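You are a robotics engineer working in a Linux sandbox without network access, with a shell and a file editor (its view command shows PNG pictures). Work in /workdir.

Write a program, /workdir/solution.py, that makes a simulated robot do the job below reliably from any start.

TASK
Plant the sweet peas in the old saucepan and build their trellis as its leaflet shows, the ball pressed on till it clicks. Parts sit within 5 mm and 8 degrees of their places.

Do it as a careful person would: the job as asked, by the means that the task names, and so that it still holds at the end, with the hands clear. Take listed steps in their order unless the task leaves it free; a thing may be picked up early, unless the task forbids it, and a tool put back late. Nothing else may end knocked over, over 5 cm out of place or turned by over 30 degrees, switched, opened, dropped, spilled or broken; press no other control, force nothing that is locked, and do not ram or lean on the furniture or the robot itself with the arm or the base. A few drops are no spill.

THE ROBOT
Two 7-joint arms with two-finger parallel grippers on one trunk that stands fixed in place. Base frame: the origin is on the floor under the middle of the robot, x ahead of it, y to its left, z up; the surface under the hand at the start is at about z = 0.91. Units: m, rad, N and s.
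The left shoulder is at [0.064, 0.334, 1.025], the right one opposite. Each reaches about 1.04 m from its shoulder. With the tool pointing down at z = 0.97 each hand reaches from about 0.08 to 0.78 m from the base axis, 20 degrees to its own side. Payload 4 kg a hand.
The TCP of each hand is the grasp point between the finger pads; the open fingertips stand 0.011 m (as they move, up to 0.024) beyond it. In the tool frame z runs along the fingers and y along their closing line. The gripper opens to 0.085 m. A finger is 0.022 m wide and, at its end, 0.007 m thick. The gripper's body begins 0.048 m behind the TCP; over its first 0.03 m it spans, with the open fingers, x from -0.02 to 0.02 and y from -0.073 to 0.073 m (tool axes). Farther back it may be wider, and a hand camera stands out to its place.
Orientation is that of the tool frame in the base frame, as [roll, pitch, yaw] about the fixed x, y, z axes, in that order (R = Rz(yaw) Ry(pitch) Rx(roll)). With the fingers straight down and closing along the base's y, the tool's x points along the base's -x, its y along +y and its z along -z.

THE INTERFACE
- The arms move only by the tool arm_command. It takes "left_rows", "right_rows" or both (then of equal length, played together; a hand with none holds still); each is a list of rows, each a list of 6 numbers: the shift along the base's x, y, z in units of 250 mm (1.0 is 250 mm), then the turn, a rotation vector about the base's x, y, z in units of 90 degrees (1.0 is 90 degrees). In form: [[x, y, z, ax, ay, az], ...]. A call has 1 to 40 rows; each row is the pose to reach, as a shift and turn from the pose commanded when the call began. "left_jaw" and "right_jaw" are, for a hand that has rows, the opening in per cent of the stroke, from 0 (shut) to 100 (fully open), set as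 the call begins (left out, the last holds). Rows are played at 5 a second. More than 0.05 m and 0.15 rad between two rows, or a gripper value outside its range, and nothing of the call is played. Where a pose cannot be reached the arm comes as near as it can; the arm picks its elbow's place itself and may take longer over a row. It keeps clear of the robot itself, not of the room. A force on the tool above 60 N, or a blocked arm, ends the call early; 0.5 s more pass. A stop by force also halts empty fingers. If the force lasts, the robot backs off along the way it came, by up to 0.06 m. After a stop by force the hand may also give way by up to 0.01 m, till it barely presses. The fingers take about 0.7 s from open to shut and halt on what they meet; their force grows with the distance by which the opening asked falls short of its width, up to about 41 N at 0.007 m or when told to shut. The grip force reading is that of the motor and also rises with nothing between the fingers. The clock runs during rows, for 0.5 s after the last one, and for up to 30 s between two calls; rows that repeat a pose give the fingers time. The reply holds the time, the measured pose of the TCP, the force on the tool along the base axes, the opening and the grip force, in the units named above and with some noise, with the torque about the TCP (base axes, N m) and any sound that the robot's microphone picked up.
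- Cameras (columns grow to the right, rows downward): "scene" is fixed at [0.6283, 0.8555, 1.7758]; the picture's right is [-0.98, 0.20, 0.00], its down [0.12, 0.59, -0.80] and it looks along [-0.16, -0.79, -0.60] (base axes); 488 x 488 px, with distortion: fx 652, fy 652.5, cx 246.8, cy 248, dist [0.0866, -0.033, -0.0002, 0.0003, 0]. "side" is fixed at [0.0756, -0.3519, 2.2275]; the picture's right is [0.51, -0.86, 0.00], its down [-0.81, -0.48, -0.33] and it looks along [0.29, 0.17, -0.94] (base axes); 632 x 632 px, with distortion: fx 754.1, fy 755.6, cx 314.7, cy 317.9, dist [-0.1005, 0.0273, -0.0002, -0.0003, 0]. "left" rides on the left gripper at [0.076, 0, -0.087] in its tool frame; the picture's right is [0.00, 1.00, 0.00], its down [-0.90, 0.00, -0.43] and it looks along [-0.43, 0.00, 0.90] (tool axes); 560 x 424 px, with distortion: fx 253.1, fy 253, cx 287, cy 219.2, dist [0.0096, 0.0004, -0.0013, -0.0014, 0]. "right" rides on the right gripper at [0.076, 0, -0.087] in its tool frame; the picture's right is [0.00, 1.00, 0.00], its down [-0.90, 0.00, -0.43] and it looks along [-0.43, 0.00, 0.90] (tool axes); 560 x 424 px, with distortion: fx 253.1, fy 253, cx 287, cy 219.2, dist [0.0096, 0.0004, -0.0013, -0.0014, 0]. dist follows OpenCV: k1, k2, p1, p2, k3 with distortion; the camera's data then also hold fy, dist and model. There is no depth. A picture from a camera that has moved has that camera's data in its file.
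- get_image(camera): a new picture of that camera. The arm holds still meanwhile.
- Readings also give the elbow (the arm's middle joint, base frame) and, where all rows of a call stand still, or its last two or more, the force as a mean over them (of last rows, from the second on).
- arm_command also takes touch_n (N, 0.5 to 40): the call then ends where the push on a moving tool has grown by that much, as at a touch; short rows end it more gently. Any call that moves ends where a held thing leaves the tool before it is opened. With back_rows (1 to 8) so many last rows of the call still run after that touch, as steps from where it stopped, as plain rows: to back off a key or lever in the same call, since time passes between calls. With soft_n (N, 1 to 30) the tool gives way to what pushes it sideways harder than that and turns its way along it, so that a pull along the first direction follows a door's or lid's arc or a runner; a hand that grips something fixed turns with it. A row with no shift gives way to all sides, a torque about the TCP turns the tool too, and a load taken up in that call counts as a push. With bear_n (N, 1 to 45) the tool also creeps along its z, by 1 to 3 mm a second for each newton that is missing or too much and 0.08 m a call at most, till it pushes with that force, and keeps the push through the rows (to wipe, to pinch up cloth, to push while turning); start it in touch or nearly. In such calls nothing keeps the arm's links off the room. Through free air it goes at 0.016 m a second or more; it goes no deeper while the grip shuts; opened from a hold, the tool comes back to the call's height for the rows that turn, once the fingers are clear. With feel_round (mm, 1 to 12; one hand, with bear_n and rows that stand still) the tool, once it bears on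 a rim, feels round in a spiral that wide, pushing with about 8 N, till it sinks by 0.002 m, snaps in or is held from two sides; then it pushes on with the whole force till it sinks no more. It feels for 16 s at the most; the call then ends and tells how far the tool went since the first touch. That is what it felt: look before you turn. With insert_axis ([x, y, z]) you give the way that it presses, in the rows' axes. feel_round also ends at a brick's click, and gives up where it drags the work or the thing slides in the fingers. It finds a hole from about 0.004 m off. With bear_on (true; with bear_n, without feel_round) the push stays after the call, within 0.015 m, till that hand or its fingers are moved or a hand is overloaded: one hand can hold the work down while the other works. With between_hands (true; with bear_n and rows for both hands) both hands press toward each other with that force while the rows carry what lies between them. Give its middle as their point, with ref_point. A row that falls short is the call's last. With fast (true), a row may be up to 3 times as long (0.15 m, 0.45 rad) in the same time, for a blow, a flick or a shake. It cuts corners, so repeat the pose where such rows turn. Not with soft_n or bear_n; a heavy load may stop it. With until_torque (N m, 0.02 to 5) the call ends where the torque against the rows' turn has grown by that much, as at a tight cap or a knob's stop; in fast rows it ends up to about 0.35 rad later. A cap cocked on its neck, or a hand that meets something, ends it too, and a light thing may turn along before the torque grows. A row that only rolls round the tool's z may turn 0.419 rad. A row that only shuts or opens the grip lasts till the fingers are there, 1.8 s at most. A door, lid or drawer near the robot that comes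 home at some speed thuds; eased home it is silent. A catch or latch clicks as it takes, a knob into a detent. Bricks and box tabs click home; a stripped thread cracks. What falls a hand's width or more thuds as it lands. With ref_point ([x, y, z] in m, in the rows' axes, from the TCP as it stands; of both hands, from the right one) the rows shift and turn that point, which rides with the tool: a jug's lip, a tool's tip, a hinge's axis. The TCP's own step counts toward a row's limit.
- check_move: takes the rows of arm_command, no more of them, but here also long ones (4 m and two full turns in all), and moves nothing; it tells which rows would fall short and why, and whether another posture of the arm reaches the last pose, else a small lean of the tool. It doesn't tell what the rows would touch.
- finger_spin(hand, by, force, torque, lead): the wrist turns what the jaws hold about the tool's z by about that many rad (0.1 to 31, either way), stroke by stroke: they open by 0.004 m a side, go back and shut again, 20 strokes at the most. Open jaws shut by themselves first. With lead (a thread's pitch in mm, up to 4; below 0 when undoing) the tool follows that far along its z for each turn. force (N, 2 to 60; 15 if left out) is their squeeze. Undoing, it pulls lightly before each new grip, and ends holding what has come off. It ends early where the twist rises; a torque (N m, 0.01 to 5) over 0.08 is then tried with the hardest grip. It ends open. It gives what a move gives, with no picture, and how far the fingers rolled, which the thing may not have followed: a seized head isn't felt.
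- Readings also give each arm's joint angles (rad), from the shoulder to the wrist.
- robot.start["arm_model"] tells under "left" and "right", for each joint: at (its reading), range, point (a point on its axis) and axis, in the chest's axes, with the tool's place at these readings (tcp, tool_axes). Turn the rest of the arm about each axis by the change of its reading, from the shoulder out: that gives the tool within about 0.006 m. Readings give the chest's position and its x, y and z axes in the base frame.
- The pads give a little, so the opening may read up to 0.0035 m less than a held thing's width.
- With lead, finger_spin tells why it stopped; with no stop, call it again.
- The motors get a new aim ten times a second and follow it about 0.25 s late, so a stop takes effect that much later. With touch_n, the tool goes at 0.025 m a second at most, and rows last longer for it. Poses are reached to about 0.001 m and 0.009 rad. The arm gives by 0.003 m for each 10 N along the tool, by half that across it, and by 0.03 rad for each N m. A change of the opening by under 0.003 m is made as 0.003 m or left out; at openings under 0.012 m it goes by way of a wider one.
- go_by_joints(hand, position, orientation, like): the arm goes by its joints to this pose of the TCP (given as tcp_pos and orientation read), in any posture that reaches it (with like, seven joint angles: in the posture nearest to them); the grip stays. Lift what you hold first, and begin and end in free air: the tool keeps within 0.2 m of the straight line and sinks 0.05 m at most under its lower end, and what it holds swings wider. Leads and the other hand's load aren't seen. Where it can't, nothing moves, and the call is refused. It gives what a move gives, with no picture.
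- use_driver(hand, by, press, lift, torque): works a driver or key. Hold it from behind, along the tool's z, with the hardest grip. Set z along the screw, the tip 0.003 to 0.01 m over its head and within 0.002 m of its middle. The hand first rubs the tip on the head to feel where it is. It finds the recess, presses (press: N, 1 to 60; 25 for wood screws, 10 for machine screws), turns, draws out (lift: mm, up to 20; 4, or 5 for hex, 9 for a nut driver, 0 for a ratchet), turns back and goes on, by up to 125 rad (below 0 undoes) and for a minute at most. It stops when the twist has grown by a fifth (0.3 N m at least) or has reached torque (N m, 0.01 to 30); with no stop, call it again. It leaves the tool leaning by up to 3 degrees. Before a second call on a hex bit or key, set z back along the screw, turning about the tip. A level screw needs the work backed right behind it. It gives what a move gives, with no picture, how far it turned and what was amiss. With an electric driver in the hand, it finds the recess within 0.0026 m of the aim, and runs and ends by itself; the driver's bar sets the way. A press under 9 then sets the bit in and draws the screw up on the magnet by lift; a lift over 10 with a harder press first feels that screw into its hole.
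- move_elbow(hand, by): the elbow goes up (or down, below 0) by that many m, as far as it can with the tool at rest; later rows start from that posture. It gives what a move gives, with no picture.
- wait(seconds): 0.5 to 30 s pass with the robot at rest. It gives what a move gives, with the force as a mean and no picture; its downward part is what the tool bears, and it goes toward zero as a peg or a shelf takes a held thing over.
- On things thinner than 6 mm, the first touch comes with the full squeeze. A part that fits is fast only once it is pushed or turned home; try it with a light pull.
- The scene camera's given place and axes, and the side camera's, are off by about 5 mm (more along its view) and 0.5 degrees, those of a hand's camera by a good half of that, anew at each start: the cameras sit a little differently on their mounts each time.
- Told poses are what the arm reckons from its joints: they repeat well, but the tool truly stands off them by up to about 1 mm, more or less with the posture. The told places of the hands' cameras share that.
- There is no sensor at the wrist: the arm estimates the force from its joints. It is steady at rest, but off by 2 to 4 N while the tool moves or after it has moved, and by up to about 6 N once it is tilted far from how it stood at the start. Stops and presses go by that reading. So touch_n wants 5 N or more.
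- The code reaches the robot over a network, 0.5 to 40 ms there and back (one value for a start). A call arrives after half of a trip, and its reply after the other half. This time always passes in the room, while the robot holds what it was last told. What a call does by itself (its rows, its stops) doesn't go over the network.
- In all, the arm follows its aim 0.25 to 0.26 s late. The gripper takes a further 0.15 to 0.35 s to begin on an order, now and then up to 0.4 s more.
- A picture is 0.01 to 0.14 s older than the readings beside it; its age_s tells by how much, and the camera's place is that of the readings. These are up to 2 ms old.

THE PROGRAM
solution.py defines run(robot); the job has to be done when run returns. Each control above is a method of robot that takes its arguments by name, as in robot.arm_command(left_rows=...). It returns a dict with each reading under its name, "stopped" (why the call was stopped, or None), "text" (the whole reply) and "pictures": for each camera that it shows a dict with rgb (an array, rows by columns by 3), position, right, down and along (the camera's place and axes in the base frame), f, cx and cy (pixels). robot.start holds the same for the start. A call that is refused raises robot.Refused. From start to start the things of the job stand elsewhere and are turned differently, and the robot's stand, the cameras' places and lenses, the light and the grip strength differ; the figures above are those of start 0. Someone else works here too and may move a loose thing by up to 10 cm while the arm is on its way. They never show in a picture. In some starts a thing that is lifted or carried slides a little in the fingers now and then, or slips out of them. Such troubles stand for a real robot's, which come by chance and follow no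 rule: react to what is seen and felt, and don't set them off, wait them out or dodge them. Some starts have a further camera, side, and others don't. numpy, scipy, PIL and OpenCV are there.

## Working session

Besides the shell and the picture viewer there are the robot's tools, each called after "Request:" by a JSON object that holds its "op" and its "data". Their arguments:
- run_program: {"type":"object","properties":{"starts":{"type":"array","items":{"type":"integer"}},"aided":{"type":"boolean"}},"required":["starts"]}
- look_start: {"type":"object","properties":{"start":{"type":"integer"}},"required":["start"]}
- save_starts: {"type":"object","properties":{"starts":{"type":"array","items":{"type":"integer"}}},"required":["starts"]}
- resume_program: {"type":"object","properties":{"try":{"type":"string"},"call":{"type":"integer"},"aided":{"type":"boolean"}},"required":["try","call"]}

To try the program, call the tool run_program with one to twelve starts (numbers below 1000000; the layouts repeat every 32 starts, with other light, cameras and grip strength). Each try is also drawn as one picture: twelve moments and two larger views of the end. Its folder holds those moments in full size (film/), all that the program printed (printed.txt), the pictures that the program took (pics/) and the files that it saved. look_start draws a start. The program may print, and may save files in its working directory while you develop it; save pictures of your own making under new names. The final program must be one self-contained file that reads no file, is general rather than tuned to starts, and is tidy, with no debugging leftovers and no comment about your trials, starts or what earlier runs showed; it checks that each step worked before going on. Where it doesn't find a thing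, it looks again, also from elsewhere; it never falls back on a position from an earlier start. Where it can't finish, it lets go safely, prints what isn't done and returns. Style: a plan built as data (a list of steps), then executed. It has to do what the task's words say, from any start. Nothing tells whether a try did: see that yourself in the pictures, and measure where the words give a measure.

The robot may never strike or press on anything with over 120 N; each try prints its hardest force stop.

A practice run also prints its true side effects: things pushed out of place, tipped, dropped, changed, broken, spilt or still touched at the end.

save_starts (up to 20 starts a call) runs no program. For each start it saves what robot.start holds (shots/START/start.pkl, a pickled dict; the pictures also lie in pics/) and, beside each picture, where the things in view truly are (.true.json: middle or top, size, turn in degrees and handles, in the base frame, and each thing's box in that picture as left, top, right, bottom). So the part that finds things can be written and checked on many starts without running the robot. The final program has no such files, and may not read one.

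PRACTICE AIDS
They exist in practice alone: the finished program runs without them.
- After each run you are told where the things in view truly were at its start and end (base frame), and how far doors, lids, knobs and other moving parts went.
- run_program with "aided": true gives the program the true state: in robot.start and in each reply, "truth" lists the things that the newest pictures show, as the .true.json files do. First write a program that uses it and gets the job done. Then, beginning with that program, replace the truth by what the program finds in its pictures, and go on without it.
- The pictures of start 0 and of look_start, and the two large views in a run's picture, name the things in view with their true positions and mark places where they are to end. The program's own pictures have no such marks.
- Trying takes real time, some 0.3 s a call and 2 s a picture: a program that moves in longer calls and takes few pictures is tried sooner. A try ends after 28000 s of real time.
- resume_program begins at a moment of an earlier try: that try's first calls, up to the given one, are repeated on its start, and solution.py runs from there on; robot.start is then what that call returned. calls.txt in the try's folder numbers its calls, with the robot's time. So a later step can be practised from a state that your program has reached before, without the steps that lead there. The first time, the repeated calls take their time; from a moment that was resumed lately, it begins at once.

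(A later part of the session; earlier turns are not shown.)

View /workdir/tmp/a.png

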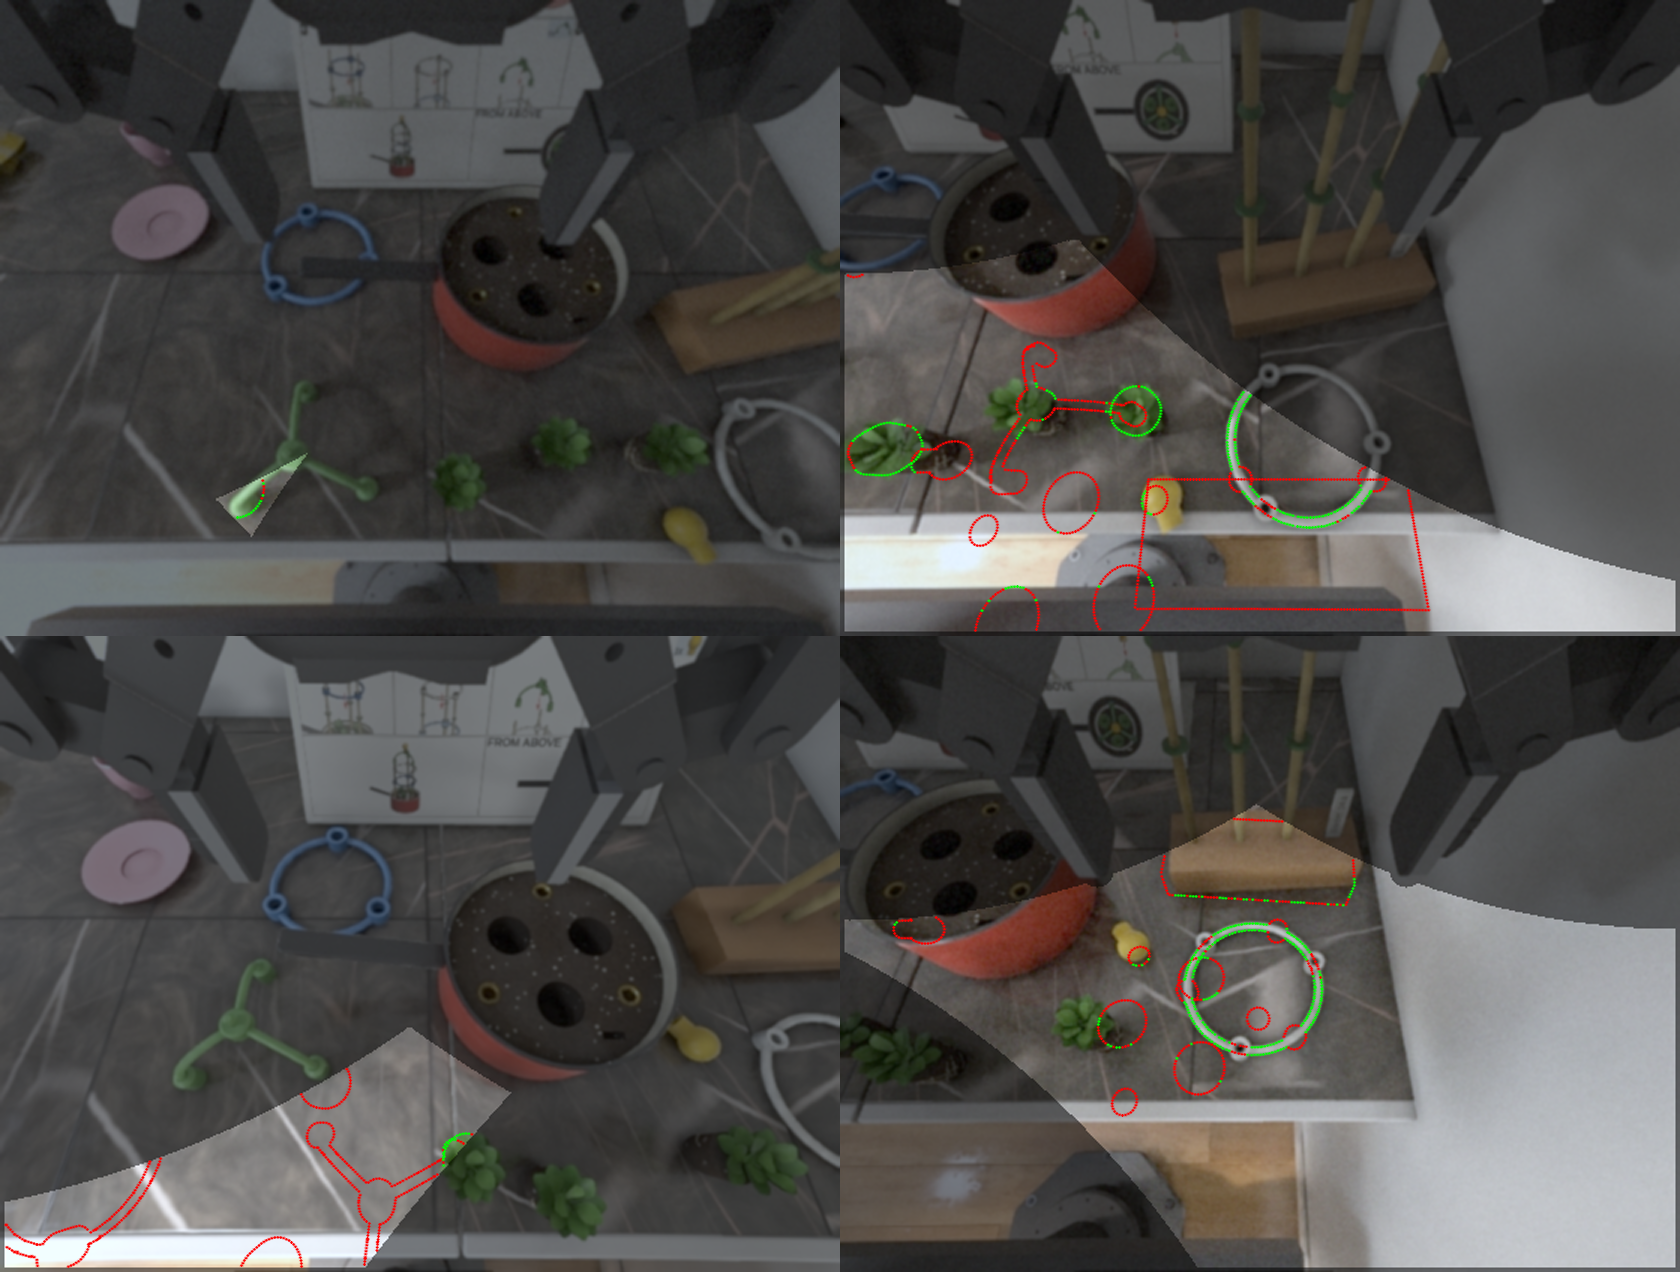

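```bash
cd /workdir; ls; ls src tmp; cat src/a_geometry.py src/b_shapes.py
```

```text
pics
runs
shots
solution.py
src
start0
tmp
src:
a_geometry.py
b_shapes.py
c_vision.py
d_arm.py

tmp:
a.png
arm0.py
b.png
build.sh
cam.py
col.py
crop.py
dev.py
kin.py
lib0.py
lib1.py
mont.py
scene_0.png
scene_1.png
side_0.png
side_1.png
sol.py
t1.py
truth.py
"""Plant the sweet peas in the saucepan and build their trellis, as the leaflet shows.

The hand cameras find each part by fitting its outline. A small planner picks the
hand, the grip and the arm's posture. One hand carries the part while both cameras
line it up with its place. Lengths are in m, poses are 4 x 4 matrices.
"""
from dataclasses import dataclass, field
from itertools import product

import cv2
import numpy as np
from scipy.spatial import ConvexHull, cKDTree
from scipy.spatial.transform import Rotation

HANDS = ("left", "right")
X, Y, Z = np.eye(3)
TABLE = 0.91


class Trouble(Exception):
    """Something did not go as planned; the step may be tried again."""


# ---------------------------------------------------------------- geometry

def unit(v):
    return v / np.linalg.norm(v, axis=-1, keepdims=True)


def turns(axis, angles):
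    """Rotation matrices about one axis, for one angle or many (rad)."""
    x, y, z = axis
    k = np.array([[0, -z, y], [z, 0, -x], [-y, x, 0.0]])
    a = np.asarray(angles)[..., None, None]
    return np.eye(3) + np.sin(a) * k + (1 - np.cos(a)) * (k @ k)


def pose(position=(0, 0, 0), rotation=np.eye(3)):
    result = np.eye(4)
    result[:3, :3], result[:3, 3] = rotation, position
    return result


def turn(axis, degrees):
    return pose(rotation=turns(axis, np.radians(degrees)))


def twist(six):
    """The pose of a shift and a rotation vector."""
    return pose(six[:3], Rotation.from_rotvec(six[3:]).as_matrix())


def inverse(frame):
    return np.linalg.inv(frame)


def place(frame, points):
    return np.asarray(points) @ frame[:3, :3].T + frame[:3, 3]


def difference(start, end):
    """The shift and the rotation vector from one pose to another, in base axes."""
    turned = Rotation.from_matrix(end[:3, :3] @ start[:3, :3].T)
    return np.r_[end[:3, 3] - start[:3, 3], turned.as_rotvec()]


def between(start, end, share):
    step = difference(start, end) * share
    return pose(start[:3, 3] + step[:3], twist(step)[:3, :3] @ start[:3, :3])


def shifted(frame, offset):
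    return pose(offset) @ frame


def polar(radius, degrees, height=0.0):
    a = np.radians(degrees)
    return np.array([radius * np.cos(a), radius * np.sin(a), height])


def heading(v):
    return np.degrees(np.arctan2(v[1], v[0]))


def angle(a, b):
    return np.degrees(np.arccos(np.clip(unit(a) @ unit(b), -1, 1)))


def pointing(azimuth, tilt, camera_above):
    """The tool turned to an azimuth and tilted that far from straight down."""
    return turn(Z, azimuth) @ turn(Y, 180 - tilt) @ turn(Z, 180 * camera_above)


# ---------------------------------------------------------------- shapes

def lathe(profile, foot=(0, 0, 0)):
    """Corners of an upright round body with this profile of (radius, height)."""
    return np.array([polar(r, a, z) for r, z in profile for a in range(0, 360, 12)]) + foot


def block(low, high):
    return np.array(list(product(*zip(low, high))), float)


def tube(path, radius):
    """Convex pieces of a round bar along a path."""
    path = np.array(path)
    tangents = unit(np.gradient(path, axis=0))
    side = unit(np.cross(tangents[0], tangents[len(path) // 2]))
    rings = [p + radius * turns(t, np.arange(16) * np.pi / 8) @ side for p, t in zip(path, tangents)]
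    return [np.vstack(pair) for pair in zip(rings, rings[1:])]


def thin_out(points, cell):
    return points[np.unique(np.floor(points / cell).astype(int), axis=0, return_index=True)[1]]


class Shape:
    """A rigid body as convex pieces, each (colour, corners); a colour of None is not looked for."""

    def __init__(self, pieces, rough=1.0):
        self.pieces = [piece for piece in pieces if piece[0]]
        self.rough = rough
        self.solids = [corners for _, corners in pieces]
        skins = [(colour, self.skin(corners), corners.mean(0)) for colour, corners in pieces]
        self.cloud = thin_out(np.vstack([skin for _, skin, _ in skins]), 0.0025)
        self.sparse = thin_out(self.cloud, 0.009)
        self.tree = cKDTree(self.cloud)
        self.low, self.high = self.cloud.min(0), self.cloud.max(0)
        self.middle = (self.low + self.high) / 2
        self.inner = {}
        for colour, skin, middle in skins:
            if colour:
                self.inner.setdefault(colour, []).append(middle + 0.7 * (skin - middle))

    @staticmethod
    def skin(corners):
        triangles = corners[ConvexHull(corners, qhull_options="QJ").simplices]
        areas = np.linalg.norm(np.cross(*(triangles[:, 1:] - triangles[:, :1]).transpose(1, 0, 2)), axis=1)
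        random = np.random.default_rng(0)
        chosen = random.choice(len(triangles), int(areas.sum() / 6e-6) + 8, p=areas / areas.sum())
        return np.einsum("nk,nkd->nd", random.dirichlet([1, 1, 1], len(chosen)), triangles[chosen])


CIRCLE = 0.0645            # radius on which the canes stand
CANE_ANGLES = (0, 120, 240)
SOIL = 0.075               # heights in the pan, above the table
RIM = 0.105
CANE_LENGTH = 0.29
LOW_BEAD, HIGH_BEAD = 0.148, 0.224
PEG_FOOT, PEG_TOP = 0.063, 0.076
BALL_RADIUS, BALL_NECK = 0.015, 0.0245
HOLES = [polar(0.040, a, SOIL) for a in (60, 300, 180)]
FERRULES = [polar(CIRCLE, a, SOIL) for a in CANE_ANGLES]
SLOT = np.array([-0.065, -0.037, SOIL])


def pan_wall():
    def stave(a):
        return np.array([polar(r, b, z) for r in (0.086, 0.0915) for b in (a, a + 15) for z in (SOIL, RIM)])
    return [(None, stave(a)) for a in range(0, 360, 15)]


def hoop(colour, sleeve):
    ring = tube([polar(CIRCLE, a, 0.008) for a in range(0, 361, 10)], 0.0035)
    sleeves = [lathe([(sleeve, 0), (sleeve, 0.016)], polar(CIRCLE, a)) for a in CANE_ANGLES]
    return Shape([(colour, piece) for piece in ring + sleeves])


def dome_leg(a, along):
    """A point on a leg of the dome, from the socket (0) to the hub (90)."""
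    return polar(CIRCLE * np.cos(np.radians(along)), a, 0.023 + 0.034 * np.sin(np.radians(along)))


def dome():
    pieces = [lathe([(0.012, 0.050), (0.012, PEG_FOOT)]),
              lathe([(0.004, PEG_FOOT), (0.004, PEG_TOP - 0.002), (0.0025, PEG_TOP)])]
    for a in CANE_ANGLES:
        pieces.append(lathe([(0.009, 0), (0.009, 0.021), (0.004, 0.025)], polar(CIRCLE, a)))
        pieces += tube([dome_leg(a, along) for along in range(0, 91, 10)], 0.0035)
    return Shape([("green", piece) for piece in pieces])


HANDLE = np.vstack([block((-0.011, 0.088, 0.068), (0.011, 0.089, 0.082)),
                    block((-0.011, 0.221, 0.090), (0.011, 0.223, 0.104))])
PAN = Shape([(None, lathe([(0.080, 0), (0.0915, 0.015), (0.0915, SOIL)])), (None, HANDLE)] + pan_wall())
PAN_SIDE = Shape([("red", lathe([(0.080, 0), (0.089, 0.010), (0.090, RIM)]))])
PAN_MARKS = Shape([("brass", lathe([(0.0086, -0.0002), (0.0086, 0)], p)) for p in FERRULES])
PAN_HOLES = Shape(PAN_MARKS.pieces + [("black", lathe([(0.0183, -0.0002), (0.0183, 0)], p)) for p in HOLES])
RACK = Shape([("wood", block((-0.04, -0.1, 0), (0.04, 0.1, 0.04)))])
SEEDLING = Shape([(None, lathe([(0.014, 0), (0.0165, 0.036)])),
                  ("green", lathe([(0.012, 0.039), (0.018, 0.050), (0.018, 0.064), (0.010, 0.076)]))], rough=5.0)
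LABEL = Shape([("white", block((-0.0022, -0.008, 0), (0.0022, 0.008, 0.095)))])
CANE = Shape([("straw", lathe([(0.002, 0), (0.005, 0.008), (0.005, LOW_BEAD - 0.005)])),
              ("straw", lathe([(0.00375, LOW_BEAD), (0.00375, CANE_LENGTH - 0.008), (0.0012, CANE_LENGTH)])),
              ("green", lathe([(0.005, LOW_BEAD - 0.006), (0.011, LOW_BEAD - 0.002), (0.011, LOW_BEAD)])),
              ("green", lathe([(0.004, HIGH_BEAD - 0.007), (0.0066, HIGH_BEAD - 0.003), (0.004, HIGH_BEAD)]))])
BLUE_HOOP = hoop("blue", 0.0122)
WHITE_HOOP = hoop("white", 0.0095)
DOME = dome()
BALL = Shape([("yellow", lathe([(BALL_RADIUS * np.cos(a), BALL_NECK + BALL_RADIUS * np.sin(a))
                                for a in np.radians(np.arange(-84, 85, 12))])),
              ("yellow", lathe([(0.009, 0), (0.009, 0.015)]))])
```

```bash
cd /workdir; cat src/c_vision.py src/d_arm.py; cat tmp/dev.py tmp/t1.py tmp/build.sh
```

```text
# ---------------------------------------------------------------- seeing

# colour: (hue, half width of the hues, least saturation)
HUES = {"red": (4, 10, 0.35), "wood": (28, 7, 0.33), "straw": (44, 10, 0.27), "brass": (46, 14, 0.36),
        "yellow": (48, 12, 0.42), "green": (108, 30, 0.24), "blue": (217, 20, 0.26)}


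def ramp(value, middle, width):
    return np.clip((value - middle) / width + 0.5, 0, 1)


def sample(image, uv, outside=0):
    uv = np.asarray(uv, np.float32)
    return cv2.remap(image, uv[..., 0], uv[..., 1], cv2.INTER_LINEAR, borderValue=outside)


def camera_pose(picture):
    axes = np.array([picture["right"], picture["down"], picture["along"]], float).T
    return pose(picture["position"], Rotation.from_matrix(axes).as_matrix())


class View:
    """One picture, with its camera's pose and the part of it that the robot does not cover."""

    def __init__(self, picture, hand, correction, spheres):
        self.hand = hand
        self.told = camera_pose(picture)
        self.frame = self.told @ correction
        self.focal = np.array([picture["f"], picture.get("fy", picture["f"])])
        self.centre = np.array([picture["cx"], picture["cy"]])
        self.dist = np.asarray(picture.get("dist", np.zeros(5)), float)
        image = cv2.GaussianBlur(np.asarray(picture["rgb"], np.float32), (0, 0), 0.7)
        usable = image[(image.min(2) > 25) & (image.max(2) < 245)]
        self.image = image / np.median(usable / usable.mean(1, keepdims=True), 0)
        self.hsv = cv2.cvtColor(self.image / 255, cv2.COLOR_RGB2HSV)
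        self.maps = {}
        self.free = np.zeros(image.shape[:2], np.float32)
        self.free[3:-3, 3:-3] = 1
        uv, depth = self.project(spheres[:, :3])
        for (u, v), z, radius in zip(uv, depth, spheres[:, 3]):
            if z > radius and max(abs(u), abs(v)) < 2000:
                slant = np.hypot(1, np.linalg.norm(((u, v) - self.centre) / self.focal))
                cv2.circle(self.free, (int(u), int(v)), int(self.focal[0] * radius / z * slant) + 3, 0, -1)

    def project(self, points, frame=None):
        local = place(inverse(self.frame if frame is None else frame), points)
        depth = local[..., 2]
        x, y = np.clip(local[..., :2] / np.maximum(depth, 0.01)[..., None], -2, 2).T
        k1, k2, p1, p2, k3 = self.dist
        r2 = x * x + y * y
        scale = 1 + r2 * (k1 + r2 * (k2 + r2 * k3))
        bent = np.array([x * scale + 2 * p1 * x * y + p2 * (r2 + 2 * x * x),
                         y * scale + p1 * (r2 + 2 * y * y) + 2 * p2 * x * y]).T
        return np.where(depth[..., None] > 0.01, bent * self.focal + self.centre, -999.0), depth

    def colour(self, name):
        """How much each pixel looks like this colour; white and black count relative to their neighbours."""
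        if name not in self.maps:
            hue, saturation, value = self.hsv.transpose(2, 0, 1)
            if name == "white":
                result = np.log(self.image.min(2) + 12) / 1.1
            elif name == "black":
                result = -np.log(self.image.mean(2) + 6) / 0.9
            else:
                middle, width, least = HUES[name]
                off = np.abs((hue - middle + 180) % 360 - 180)
                result = ramp(width, off, 0.7 * width) * ramp(saturation, least, 0.2) * ramp(value, 0.06, 0.05)
            self.maps[name] = result.astype(np.float32)
        return self.maps[name]

    def without(self, things):
        """The free part of the picture, less what these things cover."""
        free = self.free.copy()
        for thing in things:
            for corners in thing.shape.solids:
                uv, depth = self.project(place(thing.frame, corners))
                if depth.min() > 0.02:
                    hull = cv2.convexHull(np.round(uv).astype(np.int32))
                    cv2.fillConvexPoly(free, hull, 0)
                    cv2.polylines(free, [hull], True, 0, 7)
        return free


def outline(shape, frame, view, camera):
    """Points on a shape's outline in a view (in the shape's frame), their outward normals and colours."""
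    covered = np.zeros(view.free.shape, np.uint8)
    points, normals, colours = [np.zeros((0, 3))], [np.zeros((0, 2))], []
    for colour, corners in shape.pieces:
        uv, depth = view.project(place(frame, corners), camera)
        if depth.min() < 0.02:
            continue
        hull = cv2.convexHull(uv.astype(np.float32), returnPoints=False)[:, 0]
        after = np.roll(hull, -1)
        sides = uv[after] - uv[hull]
        lengths = np.linalg.norm(sides, axis=1) + 1e-9
        marks = np.arange(1.0, lengths.sum(), 2.0)
        side = np.searchsorted(np.cumsum(lengths), marks)
        share = ((np.cumsum(lengths)[side] - marks) / lengths[side])[:, None]
        points.append(corners[hull[side]] * share + corners[after[side]] * (1 - share))
        normals.append(sides[side, ::-1] * (1, -1) / lengths[side, None])
        colours += [colour] * len(side)
        cv2.fillConvexPoly(covered, np.round(uv[hull] * 16).astype(np.int32), 255, shift=4)
    points, normals, colours = np.vstack(points), np.vstack(normals), np.array(colours)
    if len(points):
        uv = view.project(place(frame, points), camera)[0]
        keep = (sample(covered, [uv + 2.2 * normals])[0] < 40) & (sample(view.free, [uv])[0] > 0.9)
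        points, normals, colours = points[keep], normals[keep], colours[keep]
    return points, normals, colours


def edges(view, uv, normals, colours, reach):
    """How far along each normal (pixels) the colour really ends, and how clearly."""
    offsets = np.arange(-reach - 2.5, reach + 2.6, 0.5)
    lines = uv[:, None] + offsets[:, None] * normals[:, None]
    likeness = np.zeros(lines.shape[:2], np.float32)
    for name in set(colours):
        likeness[colours == name] = sample(view.colour(name), lines[colours == name])
    inside = (likeness[:, :-10] + likeness[:, 2:-8]) / 2
    beyond = (likeness[:, 10:] + likeness[:, 8:-2]) / 2
    free = sample(view.free, lines)
    step = np.clip(inside - beyond, 0, 1) * np.minimum(free[:, :-10], free[:, 10:])
    pixels = sample(view.image, lines)
    slope = np.linalg.norm(pixels[:, 4:] - pixels[:, :-4], axis=2)
    before, at, behind = slope[:, 2:-4], slope[:, 3:-3], slope[:, 4:-2]
    peak = (at >= before) & (at > behind)
    score = step * peak * np.sqrt(at) * np.exp(-0.5 * (offsets[5:-5] / reach) ** 2)
    best = np.arange(len(uv)), score.argmax(1)
    bend = np.minimum(before[best] + behind[best] - 2 * at[best], -1e-6)
    found = offsets[5:-5][best[1]] + 0.25 * (before[best] - behind[best]) / bend
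    return found, np.where(score[best] > 0, ramp(step[best], 0.25, 0.3), 0)


@dataclass
class Guess:
    """Where a shape is thought to be, how sure that is (shift, turn about the pivot), and how well it fits."""
    shape: Shape
    frame: np.ndarray
    doubt: tuple
    pivot: tuple = (0, 0, 0)
    match: list = field(default_factory=list)
    count: list = field(default_factory=list)

    @property
    def quality(self):
        """The best share of the outline that one view confirms."""
        return max([m / max(c, 30) for m, c in zip(self.match, self.count)], default=0.0)


ON_TABLE = (0.02, 0.02, 0.0004, 0.002, 0.002, 0.3)
POSTURE_DOUBT = (0.0006, 0.0006, 0.0006, 0.002, 0.002, 0.002)
MOUNT_DOUBT = (0.004, 0.004, 0.004, 0.008, 0.008, 0.008)


def fit(guesses, views, reaches=(10, 6, 4, 2.5, 2.5), calibrate=False):
    """Move the guesses till their outlines lie on the pictures' edges. Returns the cameras' mount corrections."""
    first_view, first_mount = 6 * len(guesses), 6 * (len(guesses) + len(views))
    first_blur = first_mount + 6 * len(HANDS)
    doubt = np.concatenate([g.doubt for g in guesses] + [POSTURE_DOUBT] * len(views)
                           + [np.multiply(MOUNT_DOUBT, 1 if calibrate else 1e-3)] * len(HANDS)
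                           + [[0.3] * (len(guesses) * len(views))])
    state = np.zeros(len(doubt))
    starts = [(g.frame, place(g.frame, g.pivot)) for g in guesses]

    def camera(j):
        mount = first_mount + 6 * HANDS.index(views[j].hand)
        own = first_view + 6 * j
        return views[j].frame @ twist(state[mount:mount + 6] + state[own:own + 6]), own, mount

    for reach in reaches:
        marks = []
        for (i, guess), (j, view) in product(enumerate(guesses), enumerate(views)):
            points, normals, colours = outline(guess.shape, guess.frame, view, camera(j)[0])
            if len(points):
                uv = view.project(place(guess.frame, points), camera(j)[0])[0]
                found, clear = edges(view, uv, normals, colours, reach * guess.shape.rough ** 0.7 // 0.5 * 0.5)
                marks.append((i, j, points, normals, (uv * normals).sum(1) + found, clear))
        for _ in range(4):
            normal, gradient = np.diag(doubt ** -2.0), -state / doubt ** 2
            for guess in guesses:
                guess.match, guess.count = [0.0] * len(views), [0] * len(views)
            for i, j, points, normals, wanted, clear in marks:
                guess, (frame, own, mount) = guesses[i], camera(j)
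                blur = first_blur + i * len(views) + j
                world = place(guess.frame, points)
                local = place(inverse(frame), world)
                miss = wanted - (views[j].project(world, frame)[0] * normals).sum(1) - state[blur]
                pull = normals * views[j].focal / local[:, 2:]
                pull = np.c_[pull, -(pull * local[:, :2]).sum(1) / local[:, 2]]
                in_base = pull @ frame[:3, :3].T
                rows = np.zeros((len(points), len(state)))
                rows[:, 6 * i:6 * i + 6] = np.c_[in_base, np.cross(world - place(guess.frame, guess.pivot), in_base)]
                rows[:, own:own + 6] = rows[:, mount:mount + 6] = -np.c_[pull, np.cross(local, pull)]
                rows[:, blur] = 1
                spread = 0.22 * reach * guess.shape.rough
                weight = clear / (1 + (miss / spread) ** 2) ** 2 / (spread + 0.3) ** 2
                normal += rows.T @ (rows * weight[:, None])
                gradient += rows.T @ (weight * miss)
                guess.match[j] = float((clear * (np.abs(miss) < 1.2 * guess.shape.rough)).sum())
                guess.count[j] = len(points)
            state += np.linalg.solve(normal, gradient)
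            for i, (guess, (frame, pivot)) in enumerate(zip(guesses, starts)):
                guess.frame = pose(pivot) @ twist(state[6 * i:6 * i + 6]) @ pose(-pivot) @ frame
    return {hand: twist(state[first_mount + 6 * k:first_mount + 6 * k + 6]) for k, hand in enumerate(HANDS)}


def probes(shape, frame):
    """Points in a resting shape and just beside it, as (colour, point, weight)."""
    random = np.random.default_rng(1)
    cloud = place(frame, shape.cloud)
    around = cloud[random.integers(len(cloud), size=1500)] + [polar(0.009, a) for a in random.uniform(0, 360, 1500)]
    around = around[cKDTree(cloud[:, :2]).query(around[:, :2])[0] > 0.006]
    result = []
    for colour, pieces in shape.inner.items():
        inner = thin_out(place(frame, np.vstack(pieces)), 0.002)
        outer = around[cKDTree(inner).query(around)[0] < 0.017]
        for points, sign in ((inner, 1), (outer, -1)):
            points = points[random.permutation(len(points))[:70]]
            result += [(colour, point, sign / len(points) / len(shape.inner)) for point in points]
    return result


def search(shape, rests, yaws, views, area, known=(), number=4):
    """The likeliest poses of a shape that rests in one of these ways, as (score, pose), the best first."""
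    cell, layer, border = 0.003, 0.008, 110
    (x0, x1), (y0, y1) = area
    xs, ys = np.arange(x0, x1, cell), np.arange(y0, y1, cell)
    reach = min(border, int(np.linalg.norm(shape.high - shape.low) / cell) + 8)
    grid = np.stack(np.meshgrid(x0 + cell * np.arange(-reach, len(xs) + reach),
                                y0 + cell * np.arange(-reach, len(ys) + reach), indexing="ij"), -1)
    masks = [view.without(known) for view in views]
    layers = {}

    def seen_at(colour, level):
        if (colour, level) not in layers:
            total, weight = 0, 0
            for view, mask in zip(views, masks):
                uv = view.project(np.dstack([grid, np.full(grid.shape[:2], level * layer)]))[0]
                likeness = view.colour(colour)
                if colour not in HUES:
                    likeness = np.clip(1.5 * (likeness - cv2.GaussianBlur(likeness, (0, 0), 12)), 0, 0.8)
                free = sample(mask, uv)
                total, weight = total + free * sample(likeness, uv), weight + free
            layers[colour, level] = total / np.maximum(weight + 0.3, 1)
        return layers[colour, level]

    best, choice = np.full((len(xs), len(ys)), -1.0), np.zeros((len(xs), len(ys)), int)
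    frames = []
    for rest in rests:
        marks = probes(shape, rest)
        for yaw in yaws:
            score = np.zeros(best.shape, np.float32)
            points = place(turn(Z, yaw), [point for _, point, _ in marks])
            for (colour, _, weight), (x, y, z) in zip(marks, points):
                i, j = reach + round(x / cell), reach + round(y / cell)
                score += weight * seen_at(colour, round(z / layer))[i:i + len(xs), j:j + len(ys)]
            choice[score > best] = len(frames)
            best = np.maximum(best, score)
            frames.append(turn(Z, yaw) @ rest)
    found = []
    for _ in range(number):
        i, j = np.unravel_index(best.argmax(), best.shape)
        found.append((float(best[i, j]), shifted(frames[choice[i, j]], (xs[i], ys[j], 0))))
        best[max(i - 11, 0):i + 12, max(j - 11, 0):j + 12] = -1
    return found


# ---------------------------------------------------------------- the robot's body

def fingertip(width):
    """How far the fingertips stand beyond the TCP at this opening."""
    return np.sqrt(0.0571 ** 2 - (width / 2 - 0.0049) ** 2) - 0.0325


def hand_spheres(width):
    """The gripper as spheres in the tool frame: x, y, z, radius, and the room that each should keep."""
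    tip, half = fingertip(width), width / 2
    knuckle = (0.057 + 0.005 * min(width / 0.03, 1), -0.062 - 0.3 * width)
    bars = [((0, 0, -0.137), (0, 0, -0.26), 0.041), ((0, 0, -0.103), (0, 0, -0.117), 0.024),
            ((0, -0.024, -0.084), (0, 0.024, -0.084), 0.021), ((0, -0.008, -0.066), (0, 0.008, -0.066), 0.02),
            ((0.04, 0, -0.12), (0.081, 0, -0.099), 0.008)]
    bars += [(polar(0.026, a, -0.112), polar(0.026, a + 45, -0.112), 0.014) for a in range(0, 360, 45)]
    for side in (-1, 1):
        bars += [((x, side * (half + 0.0035), tip - 0.0035), (x, side * (half + 0.0035), tip - 0.034), 0.0036)
                 for x in (-0.0075, 0, 0.0075)]
        for x in (-0.006, 0.006):
            elbow = (x, side * (half + 0.024), tip - 0.051)
            bars += [((x, side * (half + 0.008), tip - 0.012), (x, side * (half + 0.008), tip - 0.045), 0.0062),
                     ((x, side * (half + 0.012), tip - 0.048), elbow, 0.008),
                     (elbow, (x, side * knuckle[0], knuckle[1]), 0.0085),
                     ((2.1 * x, side * (half + 0.008), tip - 0.046), (2.1 * x, side * 0.013, -0.075), 0.007)]
        bars += [((0.081, side * 0.006, -0.099), (0.081, side * 0.006, -0.099), 0.018),
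                 ((-0.045, side * 0.007, -0.094), (-0.045, side * 0.007, -0.11), 0.015),
                 ((0.064, side * 0.032, -0.154), (0.064, 0, -0.154), 0.019)]
    spheres = []
    for a, b, radius in bars:
        count = 1 + int(np.ceil(np.linalg.norm(np.subtract(a, b)) / (1.2 * radius)))
        spheres += [(*p, radius, 0.4 * radius - 0.0014 if radius < 0.015 else 0.005)
                    for p in np.linspace(a, b, count)]
    return np.array(spheres)


class Arm:
    """Kinematics of one arm, for many postures at a time."""
    LINKS = [(1, 3, k / 8, 0.056) for k in range(2, 8)] + [(3, 5, 0, 0.072)] \
        + [(3, 5, k / 7, 0.052) for k in range(1, 7)] + [(3, 5, 1, 0.062)]

    def __init__(self, start, hand):
        model = start["arm_model"][hand]
        chest = pose(start["chest position"], np.array(start["chest axes"]).T)
        self.zero = np.array(model["at"])
        self.low, self.high = np.array(model["range"]).T
        self.points = place(chest, model["point"])
        self.axes = unit(np.array(model["axis"]) @ chest[:3, :3].T)
        self.tool = chest @ pose(model["tcp"], Rotation.from_matrix(np.array(model["tool_axes"]).T).as_matrix())
        (tool,), (joints,), (axes,) = self.forward(np.zeros((1, 7)))
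        self.signs = np.sign(axes.sum(1))
        self.upright = tool[:3, :3]
        self.shoulder = np.r_[joints[0, :2], joints[1, 2]]
        self.lengths = np.diff([joints[1, 2], joints[3, 2], joints[5, 2], tool[2, 3]])

    def forward(self, q):
        """Tool poses, joint places and joint axes."""
        frames = np.tile(np.eye(4), (len(q), 1, 1))
        joints, axes = np.empty((len(q), 7, 3)), np.empty((len(q), 7, 3))
        for i in range(7):
            rotation = frames[:, :3, :3]
            joints[:, i] = rotation @ self.points[i] + frames[:, :3, 3]
            axes[:, i] = rotation @ self.axes[i]
            frames[:, :3, :3] = rotation @ turns(self.axes[i], q[:, i] - self.zero[i])
            frames[:, :3, 3] = joints[:, i] - frames[:, :3, :3] @ self.points[i]
        return frames @ self.tool, joints, axes

    def follow(self, q, goal, rounds=3):
        """The nearest postures that put the tool at a pose close by, and which of them get there."""
        for k in range(rounds + 1):
            tools, joints, axes = self.forward(q)
            d = goal[:3, :3] @ tools[:, :3, :3].transpose(0, 2, 1)
            miss = np.c_[goal[:3, 3] - tools[:, :3, 3], (d - d.transpose(0, 2, 1))[:, [2, 0, 1], [1, 2, 0]] / 2]
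            if k == rounds:
                return q, np.abs(miss).max(1) < 0.002
            jacobian = np.concatenate([np.cross(axes, tools[:, None, :3, 3] - joints), axes], 2)
            square = jacobian.transpose(0, 2, 1) @ jacobian + 1e-5 * np.eye(6)
            q = q + (jacobian @ np.linalg.solve(square, miss[..., None]))[..., 0]

    def postures(self, goal):
        """Postures with the elbow up that reach a pose."""
        upper, fore, hand = self.lengths
        reach = goal[:3, 3] - hand * goal[:3, 2] - self.shoulder
        distance = np.linalg.norm(reach)
        if not 0.24 < distance < upper + fore - 0.004:
            return np.zeros((0, 7))
        along = reach / distance
        up = unit(Z - along * along[2])
        part = (distance ** 2 + upper ** 2 - fore ** 2) / (2 * distance)
        swivel = turns(along, np.radians(np.arange(-72, 73, 9))) @ up
        elbow = part * along + np.sqrt(upper ** 2 - part ** 2) * swivel
        found = []
        for s2, s6 in product((1, -1), repeat=2):
            q1, q2 = np.arctan2(s2 * elbow[:, 1], s2 * elbow[:, 0]), s2 * np.arccos(elbow[:, 2] / upper)
            frames = turns(Z, q1) @ turns(Y, q2)
            forearm = np.einsum("nji,nj->ni", frames, unit(reach - elbow))
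            q3, q4 = np.arctan2(forearm[:, 1], forearm[:, 0]), np.arccos(forearm[:, 2])
            m = (frames @ turns(Z, q3) @ turns(Y, q4)).transpose(0, 2, 1) @ goal[:3, :3] @ self.upright.T
            found.append(np.c_[q1, q2, q3, q4, np.arctan2(s6 * m[:, 1, 2], s6 * m[:, 0, 2]),
                               s6 * np.arccos(np.clip(m[:, 2, 2], -1, 1)),
                               np.arctan2(s6 * m[:, 2, 1], -s6 * m[:, 2, 0])] * self.signs)
        q, reached = self.follow(np.vstack(found), goal, 4)
        return q[reached & (self.slack(q) > 0.05)]

    def slack(self, q):
        """How far (rad) the postures are from a joint's end, or from a stretched elbow."""
        return np.minimum(np.minimum(q - self.low, self.high - q).min(-1), q[..., 3] - 0.3)

    def link_spheres(self, joints):
        """Upper arm and forearm as spheres, like hand_spheres but in the base frame."""
        a, b, share, radius = (np.array(column) for column in zip(*self.LINKS))
        centres = joints[:, a] + share[:, None] * (joints[:, b] - joints[:, a])
        return np.dstack([centres, np.broadcast_to(np.c_[radius, np.full(len(a), 0.015)], (len(joints), len(a), 2))])

    def spheres(self, q, at_tool):
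        tools, joints, _ = self.forward(q)
        return np.concatenate([self.link_spheres(joints), carry(tools, at_tool)], 1)


def carry(tools, spheres):
    """Spheres of the tool frame at each of these tool poses."""
    result = np.tile(spheres, (len(tools), 1, 1))
    result[..., :3] = spheres[:, :3] @ tools[:, :3, :3].transpose(0, 2, 1) + tools[:, None, :3, 3]
    return result

import time,sys
from sol import *
import cam, mont
from truth import truth
np.set_printoptions(precision=4,suppress=True,linewidth=170)
def tool_of(d,h): return pose(d[h+'_tcp_pos'],Rotation.from_euler('xyz',d[h+'_orientation']).as_matrix())
def start_views(s):
    d=cam.start(s); sp=np.vstack([Arm(d,h).spheres(np.array([d[h+'_joint angles']]),hand_spheres(d[h+'_width']))[0] for h in HANDS])
    return [View(d['pictures'][h],h,np.eye(4),sp) for h in HANDS]
_d=cam.start(0); MOUNT=inverse(tool_of(_d,'left'))@camera_pose(_d['pictures']['left'])
def file_view(f,width=0.085,corr=np.eye(4)):
    p=cam.load(f); h='left' if 'left' in f else 'right'
    return View(p,h,corr,carry((camera_pose(p)@inverse(MOUNT))[None],hand_spheres(width))[0])
def draw(view,items,sc=2,crop=False):
    im=mont.g(np.clip(view.image,0,255))[:,:,::-1].copy(); im[view.free<0.5]//=2
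    im=cv2.resize(im,None,fx=sc,fy=sc,interpolation=cv2.INTER_CUBIC); allp=[]
    for shape,frame in items:
        pts,nr,col=outline(shape,frame,view,view.frame)
        if not len(pts): continue
        uv=view.project(place(frame,pts))[0]; f,c=edges(view,uv,nr,col,2.5*shape.rough//0.5*0.5); allp.append(uv)
        for p,ff,cc in zip(uv,f,c):
            cv2.circle(im,tuple(np.round(((p+0.5)*sc-0.5)*16).astype(int)),12,(0,255,0) if cc>0.5 and abs(ff)<1.2*shape.rough else (0,0,255),-1,cv2.LINE_AA,4)
    if crop and allp:
        a=np.vstack(allp); lo=np.maximum((a.min(0)-20)*sc,0).astype(int); hi=((a.max(0)+20)*sc).astype(int); im=im[lo[1]:hi[1],lo[0]:hi[0]]
    return cv2.rotate(im,cv2.ROTATE_180)
def true_frames(T):
    out={}
    for t in T:
        n=t['name']; c=np.array(t['centre']); R=turn(Z,t['yaw']+90); b=np.r_[c[:2],t['foot_top_z'][0]]
        off={'old red saucepan':(0,-0.0655,0),'green trellis dome':(-0.016,0,0),'blue trellis hoop':(-0.004,0,0),'white trellis hoop':(-0.003,0,0)}.get(n,(0,0,0))
        out.setdefault(n,[]).append(shifted(R@pose(off),b))
    return out
from dev import *
from types import SimpleNamespace as NS
up=pose((0,0,TABLE)); ims=[]
lie=pose((0,0,TABLE+0.015))@turn(Y,90)@pose((0,0,-BALL_NECK))
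for s in range(int(sys.argv[1]),int(sys.argv[2])):
    V=start_views(s); T=true_frames(truth(s)); area=((0.2,0.7),(-0.6,0.25)); known=[]; items=[]; t0=time.time(); line=f'{s}'
    for name,shape,rest,yaws,n in [('old red saucepan',PAN_HOLES,up,range(-60,60,5),1),('cane rack',RACK,up,range(-90,90,10),1),('blue trellis hoop',BLUE_HOOP,up,range(0,120,8),1),('white trellis hoop',WHITE_HOOP,up,range(0,120,8),1),('green trellis dome',DOME,up,range(0,120,6),1),('yellow ball finial',BALL,lie,range(0,360,30),1),('sweet pea seedling',SEEDLING,up,[0],3)]:
        c=search(shape,[rest],yaws,V,area,known); line+=f' | {name.split()[-2][:4]}'
        for sc,fr in c[:n]:
            g=Guess(shape,fr,ON_TABLE); fit([g],V)
            e=min([np.linalg.norm((g.frame-t)[:2,3]) for t in T.get(name,[])] or [9])
            line+=f' {sc:.2f}/q{g.quality:.2f}/e{e*1000:.0f}'; items.append((shape,g.frame)); known.append(NS(shape=PAN if shape is PAN_HOLES else shape,frame=g.frame))
        line+=f' ({c[n][0]:.2f})'
    print(line,round(time.time()-t0,1))
    if len(ims)<6: ims+=[draw(v,items,1.5) for v in V]
mont.mont(ims[:4],2)
#!/bin/bash
cd /workdir; cat src/[a-y]_*.py > tmp/sol.py
```

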